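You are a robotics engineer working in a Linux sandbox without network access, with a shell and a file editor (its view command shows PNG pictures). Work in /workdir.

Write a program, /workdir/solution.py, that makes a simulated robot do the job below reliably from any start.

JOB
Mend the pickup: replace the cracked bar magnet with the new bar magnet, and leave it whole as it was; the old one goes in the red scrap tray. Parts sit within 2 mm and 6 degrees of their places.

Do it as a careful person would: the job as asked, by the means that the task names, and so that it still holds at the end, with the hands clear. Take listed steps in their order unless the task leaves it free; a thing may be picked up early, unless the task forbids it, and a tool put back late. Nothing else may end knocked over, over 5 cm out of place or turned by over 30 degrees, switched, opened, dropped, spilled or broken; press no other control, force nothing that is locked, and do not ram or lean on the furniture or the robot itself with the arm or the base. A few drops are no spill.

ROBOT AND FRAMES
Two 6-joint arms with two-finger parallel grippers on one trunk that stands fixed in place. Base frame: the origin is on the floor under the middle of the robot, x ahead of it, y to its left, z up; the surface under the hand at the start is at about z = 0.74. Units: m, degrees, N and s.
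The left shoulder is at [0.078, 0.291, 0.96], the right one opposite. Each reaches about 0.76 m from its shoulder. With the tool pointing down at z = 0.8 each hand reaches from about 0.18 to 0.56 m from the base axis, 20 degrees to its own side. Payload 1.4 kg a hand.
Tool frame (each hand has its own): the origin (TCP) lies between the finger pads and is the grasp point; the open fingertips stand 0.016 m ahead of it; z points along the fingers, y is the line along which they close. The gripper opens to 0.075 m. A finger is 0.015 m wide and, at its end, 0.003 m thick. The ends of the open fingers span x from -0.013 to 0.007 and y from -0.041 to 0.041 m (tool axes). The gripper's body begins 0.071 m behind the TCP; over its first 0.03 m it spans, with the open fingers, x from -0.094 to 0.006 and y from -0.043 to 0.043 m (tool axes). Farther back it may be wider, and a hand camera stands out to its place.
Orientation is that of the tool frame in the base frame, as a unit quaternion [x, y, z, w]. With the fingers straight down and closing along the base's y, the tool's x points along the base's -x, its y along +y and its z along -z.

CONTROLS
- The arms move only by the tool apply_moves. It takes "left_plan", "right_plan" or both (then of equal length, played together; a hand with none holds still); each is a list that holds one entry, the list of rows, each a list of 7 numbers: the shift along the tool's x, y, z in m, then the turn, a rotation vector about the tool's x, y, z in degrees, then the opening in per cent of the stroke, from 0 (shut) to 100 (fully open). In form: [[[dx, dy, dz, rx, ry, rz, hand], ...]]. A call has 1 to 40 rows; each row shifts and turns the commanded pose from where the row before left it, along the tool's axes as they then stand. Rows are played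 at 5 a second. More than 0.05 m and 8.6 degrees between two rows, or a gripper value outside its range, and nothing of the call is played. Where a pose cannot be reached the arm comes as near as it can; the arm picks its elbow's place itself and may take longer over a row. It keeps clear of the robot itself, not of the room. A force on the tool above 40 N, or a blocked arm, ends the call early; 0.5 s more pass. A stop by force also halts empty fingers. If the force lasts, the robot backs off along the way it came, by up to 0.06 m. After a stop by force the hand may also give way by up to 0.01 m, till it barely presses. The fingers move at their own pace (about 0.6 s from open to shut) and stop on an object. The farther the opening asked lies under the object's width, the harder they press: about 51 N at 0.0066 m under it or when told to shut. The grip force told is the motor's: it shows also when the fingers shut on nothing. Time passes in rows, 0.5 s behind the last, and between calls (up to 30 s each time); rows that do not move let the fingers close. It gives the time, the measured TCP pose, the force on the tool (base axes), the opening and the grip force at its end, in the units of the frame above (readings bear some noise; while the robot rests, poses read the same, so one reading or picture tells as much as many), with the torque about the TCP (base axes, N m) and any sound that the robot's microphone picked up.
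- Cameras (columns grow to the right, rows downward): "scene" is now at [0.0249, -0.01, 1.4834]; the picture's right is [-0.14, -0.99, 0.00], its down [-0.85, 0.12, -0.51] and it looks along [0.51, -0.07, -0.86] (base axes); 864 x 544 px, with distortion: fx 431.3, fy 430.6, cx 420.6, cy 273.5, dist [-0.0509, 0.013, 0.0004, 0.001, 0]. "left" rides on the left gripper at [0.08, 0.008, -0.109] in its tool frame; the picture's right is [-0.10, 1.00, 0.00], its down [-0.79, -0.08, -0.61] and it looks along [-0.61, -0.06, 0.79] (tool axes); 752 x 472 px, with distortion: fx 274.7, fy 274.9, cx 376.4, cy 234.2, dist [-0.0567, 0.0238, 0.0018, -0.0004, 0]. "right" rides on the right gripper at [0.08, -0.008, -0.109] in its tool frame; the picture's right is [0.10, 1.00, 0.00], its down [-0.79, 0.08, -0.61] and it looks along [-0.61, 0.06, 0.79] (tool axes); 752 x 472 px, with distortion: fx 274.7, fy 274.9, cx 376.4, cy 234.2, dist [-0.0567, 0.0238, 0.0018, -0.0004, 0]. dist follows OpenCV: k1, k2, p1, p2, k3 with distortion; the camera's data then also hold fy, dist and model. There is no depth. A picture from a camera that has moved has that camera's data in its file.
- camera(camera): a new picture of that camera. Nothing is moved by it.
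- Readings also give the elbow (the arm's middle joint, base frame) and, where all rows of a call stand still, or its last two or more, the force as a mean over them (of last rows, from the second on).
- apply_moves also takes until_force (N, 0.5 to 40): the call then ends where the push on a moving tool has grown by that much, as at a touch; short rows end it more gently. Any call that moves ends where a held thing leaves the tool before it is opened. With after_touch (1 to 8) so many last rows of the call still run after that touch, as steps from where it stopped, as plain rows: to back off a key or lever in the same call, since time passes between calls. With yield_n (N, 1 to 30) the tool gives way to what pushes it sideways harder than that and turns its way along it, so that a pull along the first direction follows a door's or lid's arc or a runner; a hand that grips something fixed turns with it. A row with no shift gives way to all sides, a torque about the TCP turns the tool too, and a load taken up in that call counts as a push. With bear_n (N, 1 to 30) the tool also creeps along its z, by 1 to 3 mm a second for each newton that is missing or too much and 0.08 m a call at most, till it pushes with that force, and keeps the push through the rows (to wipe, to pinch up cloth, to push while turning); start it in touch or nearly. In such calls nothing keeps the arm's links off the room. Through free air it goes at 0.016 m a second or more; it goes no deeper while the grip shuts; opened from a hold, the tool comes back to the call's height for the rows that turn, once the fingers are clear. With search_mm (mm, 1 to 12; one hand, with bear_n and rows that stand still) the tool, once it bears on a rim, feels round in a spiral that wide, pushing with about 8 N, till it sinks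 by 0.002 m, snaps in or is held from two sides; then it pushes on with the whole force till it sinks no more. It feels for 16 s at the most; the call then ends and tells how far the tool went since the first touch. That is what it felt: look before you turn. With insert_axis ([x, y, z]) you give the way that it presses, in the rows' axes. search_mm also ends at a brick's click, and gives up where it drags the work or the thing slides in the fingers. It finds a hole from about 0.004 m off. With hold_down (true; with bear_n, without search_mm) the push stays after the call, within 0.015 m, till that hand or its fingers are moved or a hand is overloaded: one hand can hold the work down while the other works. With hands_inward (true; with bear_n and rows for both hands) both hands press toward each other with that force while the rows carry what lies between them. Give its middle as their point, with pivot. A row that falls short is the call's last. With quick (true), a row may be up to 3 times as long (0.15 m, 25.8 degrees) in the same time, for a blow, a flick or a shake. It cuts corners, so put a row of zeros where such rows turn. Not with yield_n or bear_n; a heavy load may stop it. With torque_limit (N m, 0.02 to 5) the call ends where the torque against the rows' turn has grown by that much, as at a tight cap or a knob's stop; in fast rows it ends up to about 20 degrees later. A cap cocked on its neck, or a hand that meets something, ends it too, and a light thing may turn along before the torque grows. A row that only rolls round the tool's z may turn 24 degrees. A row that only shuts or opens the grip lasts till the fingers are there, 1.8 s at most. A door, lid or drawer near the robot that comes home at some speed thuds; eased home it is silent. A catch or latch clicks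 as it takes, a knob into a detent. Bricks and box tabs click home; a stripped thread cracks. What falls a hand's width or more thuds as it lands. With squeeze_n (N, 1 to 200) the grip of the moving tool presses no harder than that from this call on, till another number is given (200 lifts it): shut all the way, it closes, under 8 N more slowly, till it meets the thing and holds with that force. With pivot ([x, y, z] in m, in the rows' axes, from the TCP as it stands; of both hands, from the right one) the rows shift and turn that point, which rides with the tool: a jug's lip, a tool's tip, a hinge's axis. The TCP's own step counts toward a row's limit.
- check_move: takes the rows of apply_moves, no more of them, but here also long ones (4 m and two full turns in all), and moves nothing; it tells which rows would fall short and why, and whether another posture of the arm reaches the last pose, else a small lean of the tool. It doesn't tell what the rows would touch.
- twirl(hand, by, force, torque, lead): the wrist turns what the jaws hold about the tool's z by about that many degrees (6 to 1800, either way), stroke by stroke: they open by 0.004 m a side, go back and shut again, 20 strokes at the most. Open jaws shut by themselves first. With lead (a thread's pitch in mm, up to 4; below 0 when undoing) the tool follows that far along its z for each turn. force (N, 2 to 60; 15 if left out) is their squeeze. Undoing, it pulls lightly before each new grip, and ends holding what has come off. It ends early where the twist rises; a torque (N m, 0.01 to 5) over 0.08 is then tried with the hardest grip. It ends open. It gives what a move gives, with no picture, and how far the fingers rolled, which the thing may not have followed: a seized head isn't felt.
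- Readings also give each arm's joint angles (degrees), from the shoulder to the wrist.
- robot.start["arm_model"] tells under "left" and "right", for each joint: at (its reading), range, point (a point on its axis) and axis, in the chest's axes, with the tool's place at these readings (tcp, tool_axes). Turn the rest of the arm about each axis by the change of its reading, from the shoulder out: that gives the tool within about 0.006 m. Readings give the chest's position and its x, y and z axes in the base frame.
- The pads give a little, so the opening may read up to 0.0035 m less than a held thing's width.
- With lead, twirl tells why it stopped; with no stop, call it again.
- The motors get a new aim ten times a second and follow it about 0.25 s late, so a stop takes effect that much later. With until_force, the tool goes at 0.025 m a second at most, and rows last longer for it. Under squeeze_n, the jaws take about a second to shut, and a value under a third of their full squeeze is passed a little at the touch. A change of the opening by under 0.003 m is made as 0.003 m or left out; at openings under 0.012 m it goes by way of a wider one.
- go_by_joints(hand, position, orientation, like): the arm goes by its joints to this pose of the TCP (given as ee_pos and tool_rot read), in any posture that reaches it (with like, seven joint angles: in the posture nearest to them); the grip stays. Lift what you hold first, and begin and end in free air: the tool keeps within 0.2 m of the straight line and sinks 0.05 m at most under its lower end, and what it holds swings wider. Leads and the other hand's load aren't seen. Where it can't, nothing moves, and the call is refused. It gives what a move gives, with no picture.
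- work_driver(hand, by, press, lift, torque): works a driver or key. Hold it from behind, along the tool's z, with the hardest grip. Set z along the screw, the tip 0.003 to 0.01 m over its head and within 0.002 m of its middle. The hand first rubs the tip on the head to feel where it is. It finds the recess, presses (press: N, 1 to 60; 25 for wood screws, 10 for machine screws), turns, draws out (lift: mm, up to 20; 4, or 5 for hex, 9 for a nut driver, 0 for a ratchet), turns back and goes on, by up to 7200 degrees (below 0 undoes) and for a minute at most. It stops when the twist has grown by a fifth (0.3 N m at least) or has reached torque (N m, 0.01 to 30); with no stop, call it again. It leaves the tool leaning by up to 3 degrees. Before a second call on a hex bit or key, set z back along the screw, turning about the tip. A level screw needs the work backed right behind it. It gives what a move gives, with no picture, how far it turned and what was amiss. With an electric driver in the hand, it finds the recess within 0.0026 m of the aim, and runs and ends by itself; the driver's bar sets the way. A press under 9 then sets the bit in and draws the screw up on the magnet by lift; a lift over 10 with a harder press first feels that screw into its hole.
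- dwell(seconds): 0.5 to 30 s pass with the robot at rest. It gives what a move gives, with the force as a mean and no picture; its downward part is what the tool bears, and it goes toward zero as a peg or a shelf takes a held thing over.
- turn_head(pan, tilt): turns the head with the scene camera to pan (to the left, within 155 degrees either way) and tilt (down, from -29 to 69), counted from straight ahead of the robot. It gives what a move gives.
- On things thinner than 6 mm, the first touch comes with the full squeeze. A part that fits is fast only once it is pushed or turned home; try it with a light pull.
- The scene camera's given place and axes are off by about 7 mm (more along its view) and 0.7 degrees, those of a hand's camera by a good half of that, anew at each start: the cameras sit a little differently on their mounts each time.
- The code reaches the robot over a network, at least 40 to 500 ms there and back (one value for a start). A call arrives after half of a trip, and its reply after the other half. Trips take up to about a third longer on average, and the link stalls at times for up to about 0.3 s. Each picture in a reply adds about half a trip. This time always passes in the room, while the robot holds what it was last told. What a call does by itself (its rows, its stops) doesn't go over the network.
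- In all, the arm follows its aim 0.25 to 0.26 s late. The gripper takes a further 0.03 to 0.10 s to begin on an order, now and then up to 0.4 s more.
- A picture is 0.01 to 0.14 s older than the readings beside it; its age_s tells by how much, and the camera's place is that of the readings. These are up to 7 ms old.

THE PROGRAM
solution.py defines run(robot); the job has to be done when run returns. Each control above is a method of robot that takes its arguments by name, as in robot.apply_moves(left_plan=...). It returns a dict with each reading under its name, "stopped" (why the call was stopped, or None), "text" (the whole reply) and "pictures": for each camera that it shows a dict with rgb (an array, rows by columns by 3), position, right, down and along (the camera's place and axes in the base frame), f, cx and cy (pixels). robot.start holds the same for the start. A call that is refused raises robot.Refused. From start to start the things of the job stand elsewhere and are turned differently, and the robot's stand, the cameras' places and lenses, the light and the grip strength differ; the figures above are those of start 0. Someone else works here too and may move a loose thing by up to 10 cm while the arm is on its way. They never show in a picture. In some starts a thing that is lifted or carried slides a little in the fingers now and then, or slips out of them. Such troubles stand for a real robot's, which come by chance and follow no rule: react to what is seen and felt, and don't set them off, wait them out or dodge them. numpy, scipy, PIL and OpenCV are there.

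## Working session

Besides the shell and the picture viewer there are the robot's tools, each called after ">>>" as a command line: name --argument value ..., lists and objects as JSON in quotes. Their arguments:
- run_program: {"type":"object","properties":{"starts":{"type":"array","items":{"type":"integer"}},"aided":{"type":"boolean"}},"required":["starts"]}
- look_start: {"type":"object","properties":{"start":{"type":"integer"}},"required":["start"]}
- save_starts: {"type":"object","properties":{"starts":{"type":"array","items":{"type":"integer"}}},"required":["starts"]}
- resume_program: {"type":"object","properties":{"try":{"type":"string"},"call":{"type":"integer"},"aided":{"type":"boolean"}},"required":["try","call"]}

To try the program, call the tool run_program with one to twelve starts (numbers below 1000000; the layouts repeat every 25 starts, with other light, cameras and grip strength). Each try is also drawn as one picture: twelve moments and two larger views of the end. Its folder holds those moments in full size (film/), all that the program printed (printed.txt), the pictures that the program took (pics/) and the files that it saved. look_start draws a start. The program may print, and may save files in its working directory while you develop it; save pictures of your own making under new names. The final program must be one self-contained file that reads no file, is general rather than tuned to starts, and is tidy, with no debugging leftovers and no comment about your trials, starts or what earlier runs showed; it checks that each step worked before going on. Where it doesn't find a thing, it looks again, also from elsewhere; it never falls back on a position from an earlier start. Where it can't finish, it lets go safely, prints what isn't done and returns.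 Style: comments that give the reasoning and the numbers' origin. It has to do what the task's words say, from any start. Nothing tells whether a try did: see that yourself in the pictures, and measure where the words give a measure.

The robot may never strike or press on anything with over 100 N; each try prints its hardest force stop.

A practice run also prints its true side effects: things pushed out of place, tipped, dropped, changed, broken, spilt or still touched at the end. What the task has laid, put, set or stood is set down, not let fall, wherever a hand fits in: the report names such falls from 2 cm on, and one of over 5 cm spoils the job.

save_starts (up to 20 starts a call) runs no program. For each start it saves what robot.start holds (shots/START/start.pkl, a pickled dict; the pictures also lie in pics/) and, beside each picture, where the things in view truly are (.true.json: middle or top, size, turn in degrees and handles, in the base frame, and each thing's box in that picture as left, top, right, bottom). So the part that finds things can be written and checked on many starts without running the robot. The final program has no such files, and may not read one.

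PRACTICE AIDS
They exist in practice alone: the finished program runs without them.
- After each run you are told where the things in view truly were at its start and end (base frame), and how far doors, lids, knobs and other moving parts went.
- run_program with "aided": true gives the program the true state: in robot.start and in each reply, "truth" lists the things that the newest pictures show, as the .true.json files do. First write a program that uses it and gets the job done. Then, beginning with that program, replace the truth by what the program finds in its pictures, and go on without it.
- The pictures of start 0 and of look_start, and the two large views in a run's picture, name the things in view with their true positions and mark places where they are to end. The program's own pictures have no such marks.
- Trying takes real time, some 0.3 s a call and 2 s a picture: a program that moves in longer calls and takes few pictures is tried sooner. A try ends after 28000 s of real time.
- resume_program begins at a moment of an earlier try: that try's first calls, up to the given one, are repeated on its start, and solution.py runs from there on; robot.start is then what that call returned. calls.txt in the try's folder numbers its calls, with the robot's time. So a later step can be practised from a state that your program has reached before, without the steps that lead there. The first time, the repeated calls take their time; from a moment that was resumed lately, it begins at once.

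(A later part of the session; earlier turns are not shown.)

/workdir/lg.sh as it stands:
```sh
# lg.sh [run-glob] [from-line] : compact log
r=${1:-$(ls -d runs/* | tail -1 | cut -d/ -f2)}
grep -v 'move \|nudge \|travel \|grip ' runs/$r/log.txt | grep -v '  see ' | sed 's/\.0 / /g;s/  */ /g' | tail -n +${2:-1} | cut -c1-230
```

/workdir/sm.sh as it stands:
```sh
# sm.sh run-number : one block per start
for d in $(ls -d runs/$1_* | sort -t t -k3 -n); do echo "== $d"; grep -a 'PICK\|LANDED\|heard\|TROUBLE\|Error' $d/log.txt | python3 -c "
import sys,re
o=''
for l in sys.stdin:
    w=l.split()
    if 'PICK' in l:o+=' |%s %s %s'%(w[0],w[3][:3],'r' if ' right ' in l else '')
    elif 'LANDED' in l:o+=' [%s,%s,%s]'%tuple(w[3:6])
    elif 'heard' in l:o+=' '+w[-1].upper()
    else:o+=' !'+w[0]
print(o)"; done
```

>>> run_program --starts '[155,156,157,158,159,160,161,162,163,164,165,166]'

```text
start 155: the program ran to its end; ended at 491 s after 267 calls; force stops 0; side effects: none; picture: runs/069_start155/film.png
truly, at the start (base frame, m): new bar magnet middle [0.401, 0.052, 0.743], turned 112.0 degrees; wound bobbin middle [0.545, 0.18, 0.782], turned -90.0 degrees; pickup cover middle [0.545, 0.18, 0.779], turned -90.0 degrees; red scrap tray top [0.555, -0.11, 0.744], turned -90.0 degrees; magnet rest middle [0.475, 0.01, 0.744], turned -90.0 degrees; red scrap tray middle [0.555, -0.11, 0.752], turned -90.0 degrees
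truly, at the end (base frame, m): wound bobbin middle [0.544, 0.18, 0.782], turned -90.0 degrees; pickup cover middle [0.545, 0.18, 0.779], turned -90.0 degrees; cracked bar magnet middle [0.556, -0.11, 0.747], turned -179.0 degrees; red scrap tray top [0.555, -0.11, 0.744], turned -90.0 degrees
173 the left arm stopped: stopped   held thing left the
Done: the new magnet is in the pickup, and the cracked one is in the scrap tray.

start 156: the program ran to its end; ended at 422 s after 216 calls; force stops 0; side effects: none; picture: runs/069_start156/film.png
truly, at the start (base frame, m): new bar magnet middle [0.35, 0.196, 0.743], turned 58.0 degrees; wound bobbin middle [0.495, 0.18, 0.782], turned -90.0 degrees; pickup cover middle [0.495, 0.18, 0.779], turned -90.0 degrees; red scrap tray top [0.505, -0.11, 0.744], turned -90.0 degrees; magnet rest middle [0.425, 0.01, 0.744], turned -90.0 degrees; red scrap tray middle [0.505, -0.11, 0.752], turned -90.0 degrees; pickup leaflet middle [0.66, 0.283, 0.873], turned -94.0 degrees
truly, at the end (base frame, m): wound bobbin middle [0.495, 0.18, 0.782], turned -90.0 degrees; pickup cover middle [0.495, 0.18, 0.779], turned -90.0 degrees; cracked bar magnet middle [0.507, -0.11, 0.747], turned -45.0 degrees; red scrap tray top [0.505, -0.111, 0.744], turned -90.0 degrees; red scrap tray middle [0.505, -0.111, 0.752], turned -90.0 degrees
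Done: the new magnet is in the pickup, and the cracked one is in the scrap tray.

start 157: the program ran to its end; ended at 445 s after 249 calls; force stops 0; side effects: none; picture: runs/069_start157/film.png
truly, at the start (base frame, m): new bar magnet middle [0.359, -0.141, 0.743], turned -127.0 degrees; wound bobbin middle [0.495, 0.08, 0.782], turned -90.0 degrees; pickup cover middle [0.495, 0.08, 0.779], turned -90.0 degrees; red scrap tray top [0.505, -0.21, 0.744], turned -90.0 degrees; magnet rest middle [0.425, -0.09, 0.744], turned -90.0 degrees; red scrap tray middle [0.505, -0.21, 0.752], turned -90.0 degrees
truly, at the end (base frame, m): wound bobbin middle [0.496, 0.08, 0.782], turned -90.0 degrees; pickup cover middle [0.495, 0.08, 0.779], turned -90.0 degrees; cracked bar magnet middle [0.504, -0.21, 0.747], turned 1.0 degrees; red scrap tray top [0.505, -0.21, 0.744], turned -90.0 degrees; red scrap tray middle [0.505, -0.21, 0.752], turned -90.0 degrees; magnet rest middle [0.425, -0.09, 0.744], turned -90.0 degrees
Done: the new magnet is in the pickup, and the cracked one is in the scrap tray.

start 158: the program ran to its end; ended at 515 s after 257 calls; force stops 0; side effects: none; picture: runs/069_start158/film.png
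truly, at the start (base frame, m): new bar magnet middle [0.544, 0.181, 0.743], turned 138.0 degrees; wound bobbin middle [0.495, 0.08, 0.782], turned -90.0 degrees; pickup cover middle [0.495, 0.08, 0.779], turned -90.0 degrees; red scrap tray top [0.505, -0.21, 0.744], turned -90.0 degrees; magnet rest middle [0.425, -0.09, 0.744], turned -90.0 degrees; red scrap tray middle [0.505, -0.21, 0.752], turned -90.0 degrees; pickup leaflet middle [0.695, 0.213, 0.873], turned -89.0 degrees
truly, at the end (base frame, m): wound bobbin middle [0.495, 0.08, 0.782], turned -90.0 degrees; pickup cover middle [0.495, 0.08, 0.779], turned -90.0 degrees; cracked bar magnet middle [0.506, -0.21, 0.747], turned -179.0 degrees; red scrap tray top [0.506, -0.212, 0.744], turned -90.0 degrees; red scrap tray middle [0.506, -0.212, 0.752], turned -90.0 degrees; magnet rest middle [0.425, -0.09, 0.744], turned -90.0 degrees
Done: the new magnet is in the pickup, and the cracked one is in the scrap tray.

start 159: the program ran to its end; ended at 531 s after 280 calls; force stops 0; side effects: none; picture: runs/069_start159/film.png
truly, at the start (base frame, m): new bar magnet middle [0.54, 0.029, 0.743], turned 33.0 degrees; wound bobbin middle [0.495, 0.13, 0.782], turned -90.0 degrees; pickup cover middle [0.495, 0.13, 0.779], turned -90.0 degrees; red scrap tray top [0.505, -0.16, 0.744], turned -90.0 degrees; magnet rest middle [0.425, -0.04, 0.744], turned -90.0 degrees; red scrap tray middle [0.505, -0.16, 0.752], turned -90.0 degrees; pickup leaflet middle [0.684, 0.294, 0.873], turned -92.0 degrees
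truly, at the end (base frame, m): wound bobbin middle [0.495, 0.13, 0.782], turned -91.0 degrees; pickup cover middle [0.495, 0.13, 0.779], turned -90.0 degrees; cracked bar magnet middle [0.507, -0.159, 0.747], turned 1.0 degrees; red scrap tray top [0.505, -0.16, 0.744], turned -90.0 degrees; red scrap tray middle [0.505, -0.16, 0.752], turned -90.0 degrees
Done: the new magnet is in the pickup, and the cracked one is in the scrap tray.

start 160: the program ran to its end; ended at 498 s after 241 calls; force stops 0; side effects: none; picture: runs/069_start160/film.png
truly, at the start (base frame, m): new bar magnet middle [0.453, 0.052, 0.743], turned -169.0 degrees; wound bobbin middle [0.545, 0.13, 0.782], turned -90.0 degrees; pickup cover middle [0.545, 0.13, 0.779], turned -90.0 degrees; red scrap tray top [0.555, -0.16, 0.744], turned -90.0 degrees; magnet rest middle [0.475, -0.04, 0.744], turned -90.0 degrees; red scrap tray middle [0.555, -0.16, 0.752], turned -90.0 degrees
truly, at the end (base frame, m): wound bobbin middle [0.545, 0.13, 0.782], turned -91.0 degrees; pickup cover middle [0.545, 0.13, 0.779], turned -90.0 degrees; cracked bar magnet middle [0.555, -0.161, 0.747], turned 1.0 degrees; red scrap tray top [0.555, -0.16, 0.744], turned -90.0 degrees
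Done: the new magnet is in the pickup, and the cracked one is in the scrap tray.

start 161: the program ran to its end; ended at 450 s after 247 calls; force stops 0; side effects: none; picture: runs/069_start161/film.png
truly, at the start (base frame, m): new bar magnet middle [0.358, 0.087, 0.743], turned 107.0 degrees; wound bobbin middle [0.495, 0.18, 0.782], turned -90.0 degrees; pickup cover middle [0.495, 0.18, 0.779], turned -90.0 degrees; red scrap tray top [0.505, -0.11, 0.744], turned -90.0 degrees; magnet rest middle [0.425, 0.01, 0.744], turned -90.0 degrees; red scrap tray middle [0.505, -0.11, 0.752], turned -90.0 degrees
truly, at the end (base frame, m): wound bobbin middle [0.495, 0.181, 0.782], turned -90.0 degrees; pickup cover middle [0.495, 0.18, 0.779], turned -90.0 degrees; cracked bar magnet middle [0.508, -0.107, 0.747], turned -180.0 degrees; red scrap tray top [0.505, -0.11, 0.744], turned -90.0 degrees; pickup leaflet middle [0.637, 0.329, 0.873], turned -87.0 degrees
Done: the new magnet is in the pickup, and the cracked one is in the scrap tray.

start 162: the program ran to its end; ended at 528 s after 283 calls; force stops 0; side effects: none; picture: runs/069_start162/film.png
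truly, at the start (base frame, m): new bar magnet middle [0.384, -0.119, 0.743], turned -163.0 degrees; wound bobbin middle [0.495, 0.13, 0.782], turned -90.0 degrees; pickup cover middle [0.495, 0.13, 0.779], turned -90.0 degrees; red scrap tray top [0.505, -0.16, 0.744], turned -90.0 degrees; magnet rest middle [0.425, -0.04, 0.744], turned -90.0 degrees; pickup leaflet middle [0.65, 0.258, 0.873], turned -85.0 degrees; red scrap tray middle [0.505, -0.16, 0.752], turned -90.0 degrees
truly, at the end (base frame, m): wound bobbin middle [0.495, 0.13, 0.782], turned -90.0 degrees; pickup cover middle [0.495, 0.13, 0.779], turned -89.0 degrees; cracked bar magnet middle [0.508, -0.157, 0.747], turned -179.0 degrees; red scrap tray top [0.505, -0.16, 0.744], turned -90.0 degrees; red scrap tray middle [0.505, -0.16, 0.752], turned -90.0 degrees; magnet rest middle [0.425, -0.04, 0.744], turned -90.0 degrees
Done: the new magnet is in the pickup, and the cracked one is in the scrap tray.

start 163: the program ran to its end; ended at 474 s after 258 calls; force stops 0; side effects: none; picture: runs/069_start163/film.png
truly, at the start (base frame, m): new bar magnet middle [0.458, 0.241, 0.743], turned -157.0 degrees; wound bobbin middle [0.545, 0.18, 0.782], turned -90.0 degrees; pickup cover middle [0.545, 0.18, 0.779], turned -90.0 degrees; red scrap tray top [0.555, -0.11, 0.744], turned -90.0 degrees; magnet rest middle [0.475, 0.01, 0.744], turned -90.0 degrees; red scrap tray middle [0.555, -0.11, 0.752], turned -90.0 degrees; pickup leaflet middle [0.716, 0.339, 0.873], turned -87.0 degrees
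truly, at the end (base frame, m): wound bobbin middle [0.546, 0.18, 0.782], turned -90.0 degrees; pickup cover middle [0.545, 0.18, 0.779], turned -90.0 degrees; cracked bar magnet middle [0.559, -0.108, 0.747], turned 1.0 degrees; red scrap tray top [0.555, -0.11, 0.744], turned -90.0 degrees
Done: the new magnet is in the pickup, and the cracked one is in the scrap tray.

start 164: the program ran to its end; ended at 490 s after 257 calls; force stops 0; side effects: none; picture: runs/069_start164/film.png
truly, at the start (base frame, m): new bar magnet middle [0.417, 0.087, 0.743], turned -116.0 degrees; wound bobbin middle [0.545, 0.23, 0.782], turned -90.0 degrees; pickup cover middle [0.545, 0.23, 0.779], turned -90.0 degrees; red scrap tray top [0.555, -0.06, 0.744], turned -90.0 degrees; magnet rest middle [0.475, 0.06, 0.744], turned -90.0 degrees; red scrap tray middle [0.555, -0.06, 0.752], turned -90.0 degrees; pickup leaflet middle [0.702, 0.362, 0.873], turned -86.0 degrees
truly, at the end (base frame, m): wound bobbin middle [0.545, 0.23, 0.782], turned -90.0 degrees; pickup cover middle [0.545, 0.23, 0.779], turned -89.0 degrees; cracked bar magnet middle [0.562, -0.053, 0.747], turned -180.0 degrees; red scrap tray top [0.555, -0.06, 0.744], turned -90.0 degrees
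Done: the new magnet is in the pickup, and the cracked one is in the scrap tray.

start 165: the program ran to its end; ended at 632 s after 298 calls; force stops 0; side effects: none; picture: runs/069_start165/film.png
truly, at the start (base frame, m): new bar magnet middle [0.464, 0.058, 0.743], turned -39.0 degrees; wound bobbin middle [0.545, 0.13, 0.782], turned -90.0 degrees; pickup cover middle [0.545, 0.13, 0.779], turned -90.0 degrees; red scrap tray top [0.555, -0.16, 0.744], turned -90.0 degrees; magnet rest middle [0.475, -0.04, 0.744], turned -90.0 degrees; red scrap tray middle [0.555, -0.16, 0.752], turned -90.0 degrees; pickup leaflet middle [0.722, 0.278, 0.873], turned -88.0 degrees
truly, at the end (base frame, m): wound bobbin middle [0.545, 0.13, 0.782], turned -90.0 degrees; pickup cover middle [0.545, 0.13, 0.779], turned -90.0 degrees; cracked bar magnet middle [0.557, -0.159, 0.747], turned 0.0 degrees; red scrap tray top [0.556, -0.16, 0.744], turned -90.0 degrees
63 the left arm stopped: stopped   held thing left the
Done: the new magnet is in the pickup, and the cracked one is in the scrap tray.

start 166: the program ran to its end; ended at 465 s after 238 calls; force stops 0; side effects: none; picture: runs/069_start166/film.png
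truly, at the start (base frame, m): new bar magnet middle [0.346, 0.155, 0.743], turned -98.0 degrees; wound bobbin middle [0.495, 0.18, 0.782], turned -90.0 degrees; pickup cover middle [0.495, 0.18, 0.779], turned -90.0 degrees; red scrap tray top [0.505, -0.11, 0.744], turned -90.0 degrees; magnet rest middle [0.425, 0.01, 0.744], turned -90.0 degrees; red scrap tray middle [0.505, -0.11, 0.752], turned -90.0 degrees; pickup leaflet middle [0.649, 0.246, 0.873], turned -92.0 degrees
truly, at the end (base frame, m): wound bobbin middle [0.496, 0.18, 0.782], turned -90.0 degrees; pickup cover middle [0.495, 0.18, 0.779], turned -90.0 degrees; cracked bar magnet middle [0.507, -0.11, 0.747], turned -46.0 degrees; red scrap tray top [0.507, -0.108, 0.744], turned -90.0 degrees; red scrap tray middle [0.507, -0.108, 0.752], turned -90.0 degrees
Done: the new magnet is in the pickup, and the cracked one is in the scrap tray.
```

```bash
cd /workdir; sh sm.sh 069; for s in 155 165; do sh lg.sh 069_start$s | cut -c1-170 | grep -B3 -A12 'TROUBLE'; done; grep -a -c DRIFT runs/069_*/log.txt
```

```text
== runs/069_start155
 |4 cov  POP |33 bob  |62 cra  |86 cra r |116 new  [0.6,0.4,-0.1] |157 bob  !173 |182 bob  [-0.5,0.3,-0.4] |220 cov  [0.4,-0.1,0.8] SNAP
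== runs/069_start156
 |4 cov  POP |36 bob  |64 cra  |93 new  [0.8,0.4,0.0] |127 bob  [-0.6,-0.6,0.3] |171 cov  [-0.7,-0.3,2.7] SNAP
== runs/069_start157
 |4 cov  POP |35 bob  |62 cra  |89 cra r |121 new  [-0.7,-0.2,0.1] |158 bob  [0.4,0.4,-0.2] |201 cov  [-0.1,0.3,0.8] SNAP
== runs/069_start158
 |4 cov  POP |36 bob  |71 cra r |108 new  [-0.5,-0.6,-0.2] |146 bob  [-1.4,-1.7,5.6] [1.3,0.6,-2.1] |205 cov  [0.1,1.1,0.4] SNAP
== runs/069_start159
 |4 cov  POP |36 bob  |67 cra  |94 cra r |126 new r |154 new  [0.1,0.4,0.2] |188 bob  [0.9,0.3,-1.9] |234 cov  [-0.0,-0.2,0.2] SNAP
== runs/069_start160
 |4 cov  POP |37 bob  |69 cra  |96 cra r |125 new  [0.5,-0.1,0.1] |159 bob  [-0.1,0.7,0.2] |196 cov  [0.1,0.2,1.0] SNAP
== runs/069_start161
 |4 cov  POP |36 bob  |68 cra  |96 cra r |127 new  [-0.2,-0.1,-0.1] |162 bob  [-0.3,-0.5,-0.3] |198 cov  [0.1,-0.6,0.9] SNAP
== runs/069_start162
 |4 cov  POP |37 bob  |66 cra  |94 cra r |125 new r |153 new  [0.3,0.3,0.2] |189 bob  [0.1,0.1,0.2] |229 cov  [-0.2,0.3,1.5] SNAP
== runs/069_start163
 |4 cov  POP |35 bob  |64 cra  |89 cra r |119 new  [0.8,-0.2,-0.7] |158 bob  [-0.7,0.1,0.1] |204 cov  [0.3,0.1,0.6] SNAP
== runs/069_start164
 |4 cov  POP |35 bob  |65 cra  |95 cra r |129 new  [-0.2,-0.6,0.4] |164 bob  [0.2,0.7,0.1] |204 cov  [0.3,0.1,1.2] SNAP
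== runs/069_start165
 |4 cov  POP |43 bob  !63 |76 bob  |103 cra  |130 cra r |164 new  [-0.1,0.0,0.3] |205 bob  [0.0,0.6,-0.3] |247 cov  [-0.1,0.1,0.9] SNAP
== runs/069_start166
 |4 cov  POP |34 bob  |62 cra  |92 new  [-0.7,-0.3,0.4] |126 bob  [-0.4,-0.2,-0.3] |164 cov  [-0.1,0.3,19.2] [1.8,1.2,1.5] [0.2,0.5,1.1] SNAP
157 288 PICK bobbin left lean 10 ends False off 0 way 0 at 507.8 342 740 0 0 -89.3
166 299 steer 1 0.4 h24 y-0.1 | -2.1 -0.7 h13 y-0.1 | -1.5 -0.2 h6 y0 m0.75 tilt -1.1 1.2 elbow 77
173 312 STOP stopped in row 6 (left hand): the held thing left the tool; the commanded pose is now the measured one [0.5191, 0.3318, 0.7812] [0.2378, -0.361, 1.0071]
173 312 TROUBLE the left arm stopped: stopped in row 6 (left hand): the held thing left the tool; the commanded pose is now the measured one
179 324 ODD 
179 324 SURVEY body 0 0 0; pickup 538 189 -89; leaflet 671 290 -89; tray 551 -99 -89; rest 471 19 -90; new magnet 538 189 -89; bobbin 506 336 -89; cover 425 292 -90; sill
179 324 INSPECT bobbin 506.3 336.5 740 0 0 -88.6
182 337 in seat bobbin 0.15
182 337 MADE OUT bobbin merit 0.89 way 0 507.4 342.2 740 0 0 -89 
182 337 TRANSFER bobbin -> pickup
182 337 PICK bobbin left lean 10 ends False off 0 way 0 at 507.4 342.2 740 0 0 -89.0
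191 357 steer -3.7 1.3 h27 y0.5 | -0.3 1 h22 y0.3 | -0.1 0.3 h12 y-0.1 m0.79 tilt -0.9 0.3 elbow 77
199 370 INSERT
212 387 steer -2.5 1.3 h25 y0.2 | -1.2 -0.7 h18 y0 | 0.1 -0.9 h13 y0.2 | 1.7 -0.4 h7 y0.2 | -0.6 0 h5 y-0.1 m0.85 tilt -0.1 0.7 elbow 53
216 394 LANDED -0.5 0.3 -0.4 -0.2 -0.2 -0.2 
220 399 in seat bobbin 1.00
 43 94 PICK bobbin left lean 15 ends False off 0 way 0 at 553.9 141.1 776 0 0 -89.9
 56 116 steer -3.8 -1.9 h24 y-0.4 | 0.8 -1.2 h18 y-0.3 | 2.9 -0.1 h4 y-0.2 | 0.3 0.1 h21 y0.2 | -0.7 0.8 h5 y0.2 m0.73 tilt 0.4 0.7 elbow 46
 63 129 STOP stopped in row 7 (left hand): the held thing left the tool; the commanded pose is now the measured one [0.5501, 0.1293, 0.82] [0.2328, -0.3499, 1.0008]
 63 129 TROUBLE the left arm stopped: stopped in row 7 (left hand): the held thing left the tool; the commanded pose is now the measured one
 73 160 ODD 
 73 160 SURVEY body 0 0 0; pickup 554 141 -90; leaflet 652 285 -88; tray 568 -154 -89; rest 486 -33 -90; new magnet 475 67 -38; cracked magnet 554 141 -90; bobbin 452 67 
 73 160 INSPECT bobbin 451.7 66.8 740 0 0 -38.8
 76 175 in seat bobbin 0.63
 76 175 MADE OUT bobbin merit 0.63 way 0 553.9 141.1 776 0 0 -89.9 
 76 175 TRANSFER bobbin -> table
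 76 175 PICK bobbin left lean 10 ends False off 0 way 0 at 553.9 141.1 776 0 0 -89.9
 85 199 steer -1.6 0.5 h25 y-0.2 | 0.7 0.4 h12 y-0.1 | 0.3 0.2 h7 y-0.2 m0.76 tilt 0.2 0 elbow 46
 92 210 LAY 550 300 740 0 0 -89.9
 95 217 SLID 0.8 -0 -0 -0 1.1 -0.1 0.90 
103 233 TRANSFER cracked magnet -> tray
103 233 PICK cracked magnet left lean 10 ends False off 0 way 0 at 553.9 141.1 769.5 0 0 -89.9
runs/069_start155/log.txt:0
runs/069_start156/log.txt:0
runs/069_start157/log.txt:0
runs/069_start158/log.txt:0
runs/069_start159/log.txt:0
runs/069_start160/log.txt:0
runs/069_start161/log.txt:0
runs/069_start162/log.txt:0
runs/069_start163/log.txt:0
runs/069_start164/log.txt:0
runs/069_start165/log.txt:0
runs/069_start166/log.txt:0
```

View /workdir/runs/069_start155/film.png

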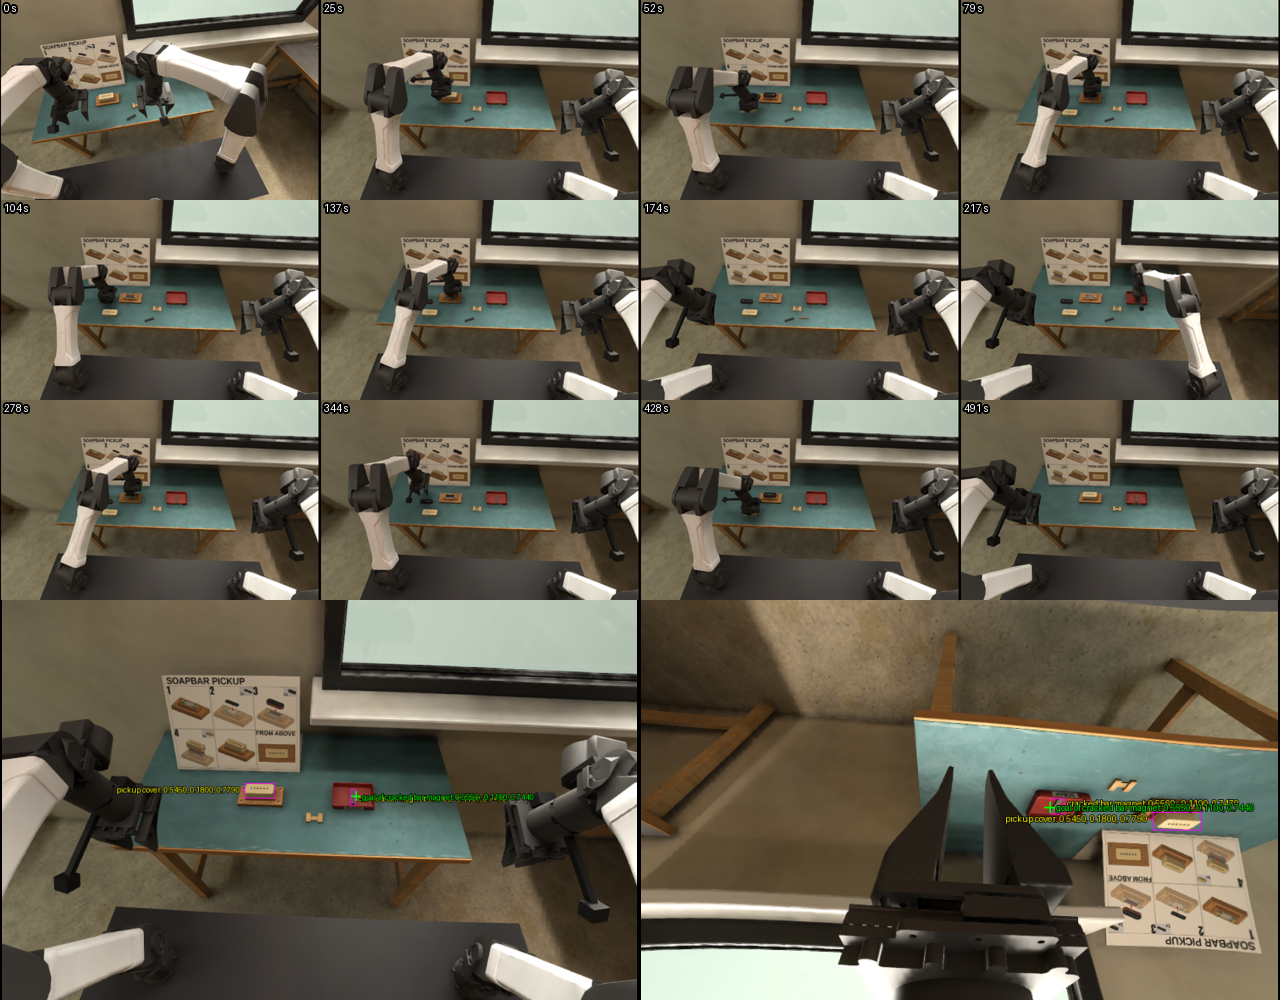

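```bash
cd /workdir && grep -a '' runs/069_start166/log.txt | awk '$1>=178' | sed 's/\.0 / /g;s/  */ /g' | cut -c1-170; sed -n '200,235p' runs/069_start166/calls.txt | cut -c1-160
```

```text
179 340 see heldcover 0.63 0.8 -0.1 -0.2 0.1 -0.1 -0.1
181 343 INSERT
181 343 travel left err 3.3 9.4 1.1 2.1 -0.6 -5.7
184 350 see P2 0.78 1.1 -1.5 1.1 -0.5 -0.6 -0.3
187 356 nudge -3.1 1.2 -9 | -0.5 -0.4 0 left 1.8 -0.3 2.6 | -0.7 -0.9 0.1 F 0.4 -1.4 0.5
189 358 nudge -2.1 0.6 -6.3 | -0.8 -1 0.1 left 0 -0.1 -1.1 | -0.7 -1.2 -0.2 F 0.1 0.3 0.9
190 358 steer -0.7 -0.4 h24 y-0 | -0.7 -0.1 h12 y-0.1 | -0.3 0.1 h7 y0.1 m0.80 tilt 0.6 1.1 elbow 72
191 361 nudge -5 1.1 -12.1 | -0.6 -1.1 -0.1 left -3.3 0.8 -5.7 | -0.5 -1.1 -0.1 F 2.8 0.4 4.7
192 363 nudge -5.3 1.3 -10.2 | -0.5 -1.1 -0.1 left -5 1.5 -9.8 | -0.3 -0.8 -0.1 F 2.3 -1.3 6.7
193 363 see P2 0.82 0.6 0.2 -0.3 0.1 -0.1 -0.1
193 363 LANDED -0.1 0.3 19.2 -1 0.4 0.2 
194 366 move 0 0 27.4 | 0 0 -0 left -1.2 0.3 0.6 | 0 0.2 -0.2 F 0.1 1.1 -1.3
196 366 see P2 0.77 -0.5 -0.3 1.3 -0.1 0.2 -0.1
199 372 nudge -0.1 -0 -4 | -0.2 -0.6 0.1 left -0.1 0.2 -1.2 | -0.2 -0.6 0.1 F 0.4 0.3 0.3
201 375 nudge -3.4 0.7 -9 | -0.1 -0.4 0 left 1.5 -0.1 3 | -0.2 -0.8 0.1 F 0.6 -0.1 1.0
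202 375 steer -1.7 0.1 h25 y-0.1 | -0.6 0.2 h23 y-0 | 0.2 0 h10 y-0.2 m0.81 tilt 0.3 1 elbow 72
203 378 nudge -6.9 1.7 -15.4 | -0.3 -1 0.2 left -1.2 0.4 -1.1 | -0.4 -1.3 0 F 0.3 -0.1 0.6
204 380 nudge 0.9 -0.2 -5.6 | -0.4 -1.3 0 left -0.2 0 -0.5 | -0.3 -0.7 0.1 F 0.7 0.3 0.0
205 382 nudge -0.2 0 -5 | -0.3 -0.7 0.1 left -1.6 0.6 -2.8 | -0 -0.5 0.3 F 0.8 0.7 0.3
206 385 nudge -1.6 0.6 -7.3 | -0 -0.5 0.3 left -1.9 0.8 -1.1 | 0.1 -0.2 0.2 F 0.8 0.1 4.0
207 387 nudge -1.9 0.8 -5.6 | 0.1 -0.2 0.2 left -1.8 1 -5.4 | 0.1 -0.2 0.2 F 1.7 0.4 3.3
208 387 see P2 0.81 0.2 0.5 -0.6 0.1 -0.2 0.0
208 387 LANDED 1.8 1.2 1.5 -0.3 0.1 -0.2 
215 418 move 0 0 45.1 | -0 -0 -0 left -0.4 -0.6 4.7 | -0.1 0.2 -0.1 F 0.4 -0.2 -1.4
217 418 see P2 0.78 -0.2 -0.5 0.9 -0.1 0.2 0.0
220 425 nudge -0.5 2.9 -4 | 0.4 -0.4 0.3 left 0.7 -0.1 0 | 0.3 -0.7 0.2 F -0.1 -0.3 1.2
222 428 nudge -2.8 0.8 -9 | 0.4 -0.8 0.2 left 1 -0.8 1.8 | 0.5 -1.2 -0.2 F 2.2 -0.1 1.6
223 428 steer -0.6 -2.7 h26 y-0.3 | -1.1 -0.2 h22 y-0.2 | -0 0.6 h11 y0.3 m0.79 tilt -0.4 1.3 elbow 72
224 431 nudge -6.9 1 -15.5 | 0.4 -1.3 -0.3 left -0.4 3.6 0.4 | 0.4 -1.6 -0.2 F 0.9 0.2 0.3
225 433 nudge 1.8 3.1 -4.1 | 0.4 -1.6 -0.2 left -0 1.1 0.1 | 0.6 -1.1 -0.1 F -2.7 0.6 0.7
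226 435 nudge -0 1.1 -4.4 | 0.6 -1.1 -0.1 left -1.2 1.1 -3.7 | 0.6 -1 -0.1 F -0.8 0.5 1.3
227 437 nudge -1.2 1.1 -8.2 | 0.6 -1 -0.1 left -0.1 0.9 -1.2 | 0.7 -0.7 -0.1 F 1.2 0.3 -0.1
228 439 nudge -0.1 0.9 -5.7 | 0.7 -0.7 -0.1 left -0.8 1.3 -5 | 0.8 -0.7 -0.1 F 1.1 -0.3 4.9
229 439 see P2 0.80 0.8 -0.1 -0.4 0.1 -0.2 -0.0
229 439 LANDED 0.2 0.5 1.1 -0.7 -0.6 0.1 
230 445 heard: snap
233 453 grip 50 -> 49.6
235 455 see P3 0.81 -0.3 -0.4 0.3 -0.1 0.3 -0.1
235 455 in seat cover 0.96
235 455 travel left err 2.9 8.3 -0.6 2.8 -1.2 -5.6
238 464 ODD 
238 464 SURVEY body 0 0 0; pickup 496 192 -90; leaflet 569 260 -92; tray 506 -101 -91; rest 423 20 -90; new magnet 496 192 -90; bobbin 496 192 -90; cover 496 192 -90; sil
238 464 END cpu 42
200 372.8 s camera
201 375.2 s apply_moves
202 375.5 s camera
203 378.0 s apply_moves
204 380.1 s apply_moves
205 382.4 s apply_moves
206 384.6 s apply_moves
207 386.7 s apply_moves
208 387.0 s camera
209 392.1 s apply_moves
210 396.8 s apply_moves
211 401.6 s apply_moves
212 406.4 s apply_moves
213 411.2 s apply_moves
214 415.9 s apply_moves
215 418.5 s apply_moves
216 418.8 s camera
217 419.4 s camera
218 422.5 s apply_moves
219 422.8 s camera
220 425.2 s apply_moves
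221 425.5 s camera
222 427.9 s apply_moves
223 428.2 s camera
224 430.7 s apply_moves
225 432.8 s apply_moves
226 435.0 s apply_moves
227 437.2 s apply_moves
228 439.4 s apply_moves
229 439.6 s camera
230 444.6 s apply_moves
231 449.4 s apply_moves
232 451.6 s apply_moves
233 452.8 s apply_moves
234 455.4 s apply_moves
235 455.7 s camera
```

>>> run_program --starts '[167,168,169,170,174,175,176,177,178,179,198,221]'

```text
start 167: the program ran to its end; ended at 470 s after 270 calls; force stops 0; side effects: none; picture: runs/070_start167/film.png
truly, at the start (base frame, m): new bar magnet middle [0.569, 0.017, 0.743], turned 85.0 degrees; wound bobbin middle [0.495, 0.18, 0.782], turned -90.0 degrees; pickup cover middle [0.495, 0.18, 0.779], turned -90.0 degrees; red scrap tray top [0.505, -0.11, 0.744], turned -90.0 degrees; magnet rest middle [0.425, 0.01, 0.744], turned -90.0 degrees; red scrap tray middle [0.505, -0.11, 0.752], turned -90.0 degrees; pickup leaflet middle [0.673, 0.283, 0.873], turned -90.0 degrees
truly, at the end (base frame, m): wound bobbin middle [0.495, 0.18, 0.782], turned -91.0 degrees; pickup cover middle [0.495, 0.18, 0.779], turned -90.0 degrees; cracked bar magnet middle [0.506, -0.109, 0.747], turned 0.0 degrees; red scrap tray top [0.505, -0.11, 0.744], turned -90.0 degrees
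Done: the new magnet is in the pickup, and the cracked one is in the scrap tray.

start 168: the program ran to its end; ended at 870 s after 380 calls; force stops 0; side effects: none; picture: runs/070_start168/film.png
truly, at the start (base frame, m): new bar magnet middle [0.503, 0.016, 0.743], turned -116.0 degrees; wound bobbin middle [0.495, 0.13, 0.782], turned -90.0 degrees; pickup cover middle [0.495, 0.13, 0.779], turned -90.0 degrees; red scrap tray top [0.505, -0.16, 0.744], turned -90.0 degrees; magnet rest middle [0.425, -0.04, 0.744], turned -90.0 degrees; red scrap tray middle [0.505, -0.16, 0.752], turned -90.0 degrees; pickup leaflet middle [0.69, 0.246, 0.873], turned -90.0 degrees
truly, at the end (base frame, m): wound bobbin middle [0.494, 0.13, 0.782], turned -90.0 degrees; pickup cover middle [0.495, 0.13, 0.779], turned -90.0 degrees; cracked bar magnet middle [0.506, -0.158, 0.747], turned 1.0 degrees; red scrap tray top [0.505, -0.161, 0.744], turned -90.0 degrees; red scrap tray middle [0.505, -0.161, 0.752], turned -90.0 degrees; magnet rest middle [0.425, -0.049, 0.744], turned -97.0 degrees
110 the right arm stopped: stopped he held thing left t
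136 the fingers missed the cracked 
260 the left arm stopped: stopped   held thing left the
Done: the new magnet is in the pickup, and the cracked one is in the scrap tray.

start 169: the program ran to its end; ended at 511 s after 248 calls; force stops 0; side effects: none; picture: runs/070_start169/film.png
truly, at the start (base frame, m): new bar magnet middle [0.37, -0.021, 0.743], turned -43.0 degrees; wound bobbin middle [0.495, 0.03, 0.782], turned -90.0 degrees; pickup cover middle [0.495, 0.03, 0.779], turned -90.0 degrees; red scrap tray top [0.463, -0.232, 0.744], turned -4.0 degrees; magnet rest middle [0.425, -0.14, 0.744], turned -90.0 degrees; red scrap tray middle [0.463, -0.232, 0.752], turned -4.0 degrees; pickup leaflet middle [0.641, 0.129, 0.873], turned -89.0 degrees
truly, at the end (base frame, m): wound bobbin middle [0.495, 0.031, 0.782], turned -90.0 degrees; pickup cover middle [0.495, 0.03, 0.779], turned -90.0 degrees; cracked bar magnet middle [0.464, -0.231, 0.747], turned 177.0 degrees; red scrap tray top [0.463, -0.232, 0.744], turned -4.0 degrees; red scrap tray middle [0.463, -0.232, 0.752], turned -4.0 degrees; magnet rest middle [0.425, -0.14, 0.744], turned -90.0 degrees
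161 the left hand does not see the 
Done: the new magnet is in the pickup, and the cracked one is in the scrap tray.

start 170: the program ran to its end; ended at 506 s after 264 calls; force stops 0; side effects: none; picture: runs/070_start170/film.png
truly, at the start (base frame, m): new bar magnet middle [0.377, 0.033, 0.743], turned 156.0 degrees; wound bobbin middle [0.495, 0.08, 0.782], turned -90.0 degrees; pickup cover middle [0.495, 0.08, 0.779], turned -90.0 degrees; red scrap tray top [0.505, -0.21, 0.744], turned -90.0 degrees; magnet rest middle [0.425, -0.09, 0.744], turned -90.0 degrees; red scrap tray middle [0.505, -0.21, 0.752], turned -90.0 degrees
truly, at the end (base frame, m): wound bobbin middle [0.495, 0.08, 0.782], turned -91.0 degrees; pickup cover middle [0.495, 0.08, 0.779], turned -90.0 degrees; cracked bar magnet middle [0.51, -0.207, 0.747], turned -179.0 degrees; red scrap tray top [0.505, -0.21, 0.744], turned -90.0 degrees; red scrap tray middle [0.505, -0.21, 0.752], turned -90.0 degrees; magnet rest middle [0.425, -0.09, 0.744], turned -90.0 degrees
Done: the new magnet is in the pickup, and the cracked one is in the scrap tray.

start 174: the program ran to its end; ended at 671 s after 303 calls; force stops 0; side effects: none; picture: runs/070_start174/film.png
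truly, at the start (base frame, m): new bar magnet middle [0.381, 0.037, 0.743], turned -127.0 degrees; wound bobbin middle [0.435, 0.124, 0.782], turned -45.0 degrees; pickup cover middle [0.435, 0.124, 0.779], turned -45.0 degrees; red scrap tray top [0.647, -0.074, 0.744], turned -45.0 degrees; pickup leaflet middle [0.417, 0.378, 0.873], turned -43.0 degrees; magnet rest middle [0.506, -0.046, 0.744], turned -45.0 degrees
truly, at the end (base frame, m): wound bobbin middle [0.435, 0.123, 0.782], turned -45.0 degrees; pickup cover middle [0.435, 0.124, 0.779], turned -45.0 degrees; cracked bar magnet middle [0.649, -0.075, 0.747], turned -136.0 degrees; red scrap tray top [0.647, -0.074, 0.744], turned -45.0 degrees; pickup leaflet middle [0.417, 0.378, 0.873], turned -43.0 degrees
142 the left arm stopped: stopped  e held thing left th
Done: the new magnet is in the pickup, and the cracked one is in the scrap tray.

start 175: the program ran to its end; ended at 475 s after 245 calls; force stops 0; side effects: none; picture: runs/070_start175/film.png
truly, at the start (base frame, m): new bar magnet middle [0.382, 0.03, 0.743], turned 75.0 degrees; wound bobbin middle [0.495, 0.08, 0.782], turned -90.0 degrees; pickup cover middle [0.495, 0.08, 0.779], turned -90.0 degrees; red scrap tray top [0.505, -0.21, 0.744], turned -90.0 degrees; magnet rest middle [0.425, -0.09, 0.744], turned -90.0 degrees; red scrap tray middle [0.505, -0.21, 0.752], turned -90.0 degrees; pickup leaflet middle [0.678, 0.198, 0.873], turned -88.0 degrees
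truly, at the end (base frame, m): wound bobbin middle [0.495, 0.08, 0.782], turned -90.0 degrees; pickup cover middle [0.495, 0.08, 0.779], turned -90.0 degrees; cracked bar magnet middle [0.504, -0.21, 0.747], turned 0.0 degrees; red scrap tray top [0.505, -0.209, 0.744], turned -90.0 degrees; red scrap tray middle [0.505, -0.209, 0.752], turned -90.0 degrees; magnet rest middle [0.425, -0.09, 0.744], turned -90.0 degrees
Done: the new magnet is in the pickup, and the cracked one is in the scrap tray.

start 176: the program ran to its end; ended at 563 s after 247 calls; force stops 0; side effects: none; picture: runs/070_start176/film.png
truly, at the start (base frame, m): new bar magnet middle [0.523, 0.129, 0.743], turned 166.0 degrees; wound bobbin middle [0.545, 0.23, 0.782], turned -90.0 degrees; pickup cover middle [0.545, 0.23, 0.779], turned -90.0 degrees; red scrap tray top [0.555, -0.06, 0.744], turned -90.0 degrees; magnet rest middle [0.475, 0.06, 0.744], turned -90.0 degrees; red scrap tray middle [0.555, -0.06, 0.752], turned -90.0 degrees
truly, at the end (base frame, m): wound bobbin middle [0.545, 0.23, 0.782], turned -91.0 degrees; pickup cover middle [0.545, 0.23, 0.779], turned -90.0 degrees; cracked bar magnet middle [0.556, -0.056, 0.747], turned 1.0 degrees; red scrap tray top [0.555, -0.06, 0.744], turned -90.0 degrees
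Done: the new magnet is in the pickup, and the cracked one is in the scrap tray.

start 177: the program ran to its end; ended at 475 s after 245 calls; force stops 0; side effects: none; picture: runs/070_start177/film.png
truly, at the start (base frame, m): new bar magnet middle [0.452, 0.205, 0.743], turned -75.0 degrees; wound bobbin middle [0.545, 0.13, 0.782], turned -90.0 degrees; pickup cover middle [0.545, 0.13, 0.779], turned -90.0 degrees; red scrap tray top [0.555, -0.16, 0.744], turned -90.0 degrees; magnet rest middle [0.475, -0.04, 0.744], turned -90.0 degrees; red scrap tray middle [0.555, -0.16, 0.752], turned -90.0 degrees
truly, at the end (base frame, m): wound bobbin middle [0.545, 0.131, 0.782], turned -90.0 degrees; pickup cover middle [0.545, 0.13, 0.779], turned -90.0 degrees; cracked bar magnet middle [0.556, -0.16, 0.747], turned 0.0 degrees; red scrap tray top [0.555, -0.16, 0.744], turned -90.0 degrees
Done: the new magnet is in the pickup, and the cracked one is in the scrap tray.

start 178: the program ran to its end; ended at 501 s after 242 calls; force stops 0; side effects: none; picture: runs/070_start178/film.png
truly, at the start (base frame, m): new bar magnet middle [0.404, 0.084, 0.743], turned 59.0 degrees; wound bobbin middle [0.545, 0.13, 0.782], turned -90.0 degrees; pickup cover middle [0.545, 0.13, 0.779], turned -90.0 degrees; red scrap tray top [0.555, -0.16, 0.744], turned -90.0 degrees; magnet rest middle [0.475, -0.04, 0.744], turned -90.0 degrees; red scrap tray middle [0.555, -0.16, 0.752], turned -90.0 degrees
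truly, at the end (base frame, m): wound bobbin middle [0.546, 0.13, 0.782], turned -90.0 degrees; pickup cover middle [0.545, 0.13, 0.779], turned -90.0 degrees; cracked bar magnet middle [0.555, -0.16, 0.747], turned 0.0 degrees; red scrap tray top [0.555, -0.16, 0.744], turned -90.0 degrees; red scrap tray middle [0.555, -0.16, 0.752], turned -90.0 degrees
Done: the new magnet is in the pickup, and the cracked one is in the scrap tray.

start 179: the program ran to its end; ended at 433 s after 243 calls; force stops 0; side effects: none; picture: runs/070_start179/film.png
truly, at the start (base frame, m): new bar magnet middle [0.449, 0.122, 0.743], turned 120.0 degrees; wound bobbin middle [0.545, 0.18, 0.782], turned -90.0 degrees; pickup cover middle [0.545, 0.18, 0.779], turned -90.0 degrees; red scrap tray top [0.555, -0.11, 0.744], turned -90.0 degrees; magnet rest middle [0.475, 0.01, 0.744], turned -90.0 degrees; red scrap tray middle [0.555, -0.11, 0.752], turned -90.0 degrees
truly, at the end (base frame, m): wound bobbin middle [0.545, 0.18, 0.782], turned -90.0 degrees; pickup cover middle [0.545, 0.18, 0.779], turned -90.0 degrees; cracked bar magnet middle [0.559, -0.107, 0.747], turned -180.0 degrees; red scrap tray top [0.555, -0.111, 0.744], turned -90.0 degrees
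Done: the new magnet is in the pickup, and the cracked one is in the scrap tray.

start 198: the program ran to its end; ended at 491 s after 243 calls; force stops 0; side effects: none; picture: runs/070_start198/film.png
truly, at the start (base frame, m): new bar magnet middle [0.511, -0.033, 0.743], turned 159.0 degrees; pickup cover middle [0.545, 0.08, 0.779], turned -90.0 degrees; red scrap tray top [0.48, -0.187, 0.744], turned 176.0 degrees; magnet rest middle [0.475, -0.09, 0.744], turned -90.0 degrees; red scrap tray middle [0.48, -0.187, 0.752], turned 176.0 degrees
truly, at the end (base frame, m): wound bobbin middle [0.545, 0.08, 0.782], turned -89.0 degrees; pickup cover middle [0.545, 0.08, 0.779], turned -89.0 degrees; cracked bar magnet middle [0.477, -0.187, 0.747], turned -4.0 degrees; red scrap tray top [0.48, -0.187, 0.744], turned 176.0 degrees; red scrap tray middle [0.48, -0.187, 0.752], turned 176.0 degrees; magnet rest middle [0.475, -0.09, 0.744], turned -90.0 degrees
9 the left arm stopped: stopped   arm was blocked (ha
Done: the new magnet is in the pickup, and the cracked one is in the scrap tray.

start 221: the program ran to its end; ended at 580 s after 272 calls; force stops 0; side effects: none; picture: runs/070_start221/film.png
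truly, at the start (base frame, m): new bar magnet middle [0.467, 0.058, 0.743], turned -72.0 degrees; wound bobbin middle [0.545, 0.08, 0.782], turned -90.0 degrees; pickup cover middle [0.545, 0.08, 0.779], turned -90.0 degrees; red scrap tray top [0.498, -0.187, 0.744], turned 0.0 degrees; magnet rest middle [0.475, -0.09, 0.744], turned -90.0 degrees; red scrap tray middle [0.498, -0.187, 0.752], turned 0.0 degrees
truly, at the end (base frame, m): wound bobbin middle [0.546, 0.08, 0.782], turned -90.0 degrees; pickup cover middle [0.545, 0.08, 0.779], turned -90.0 degrees; cracked bar magnet middle [0.499, -0.186, 0.747], turned 90.0 degrees; red scrap tray top [0.498, -0.187, 0.744], turned 0.0 degrees; red scrap tray middle [0.498, -0.187, 0.752], turned 0.0 degrees; magnet rest middle [0.475, -0.09, 0.744], turned -90.0 degrees
171 the left arm stopped: stopped   held thing left the
Done: the new magnet is in the pickup, and the cracked one is in the scrap tray.
```

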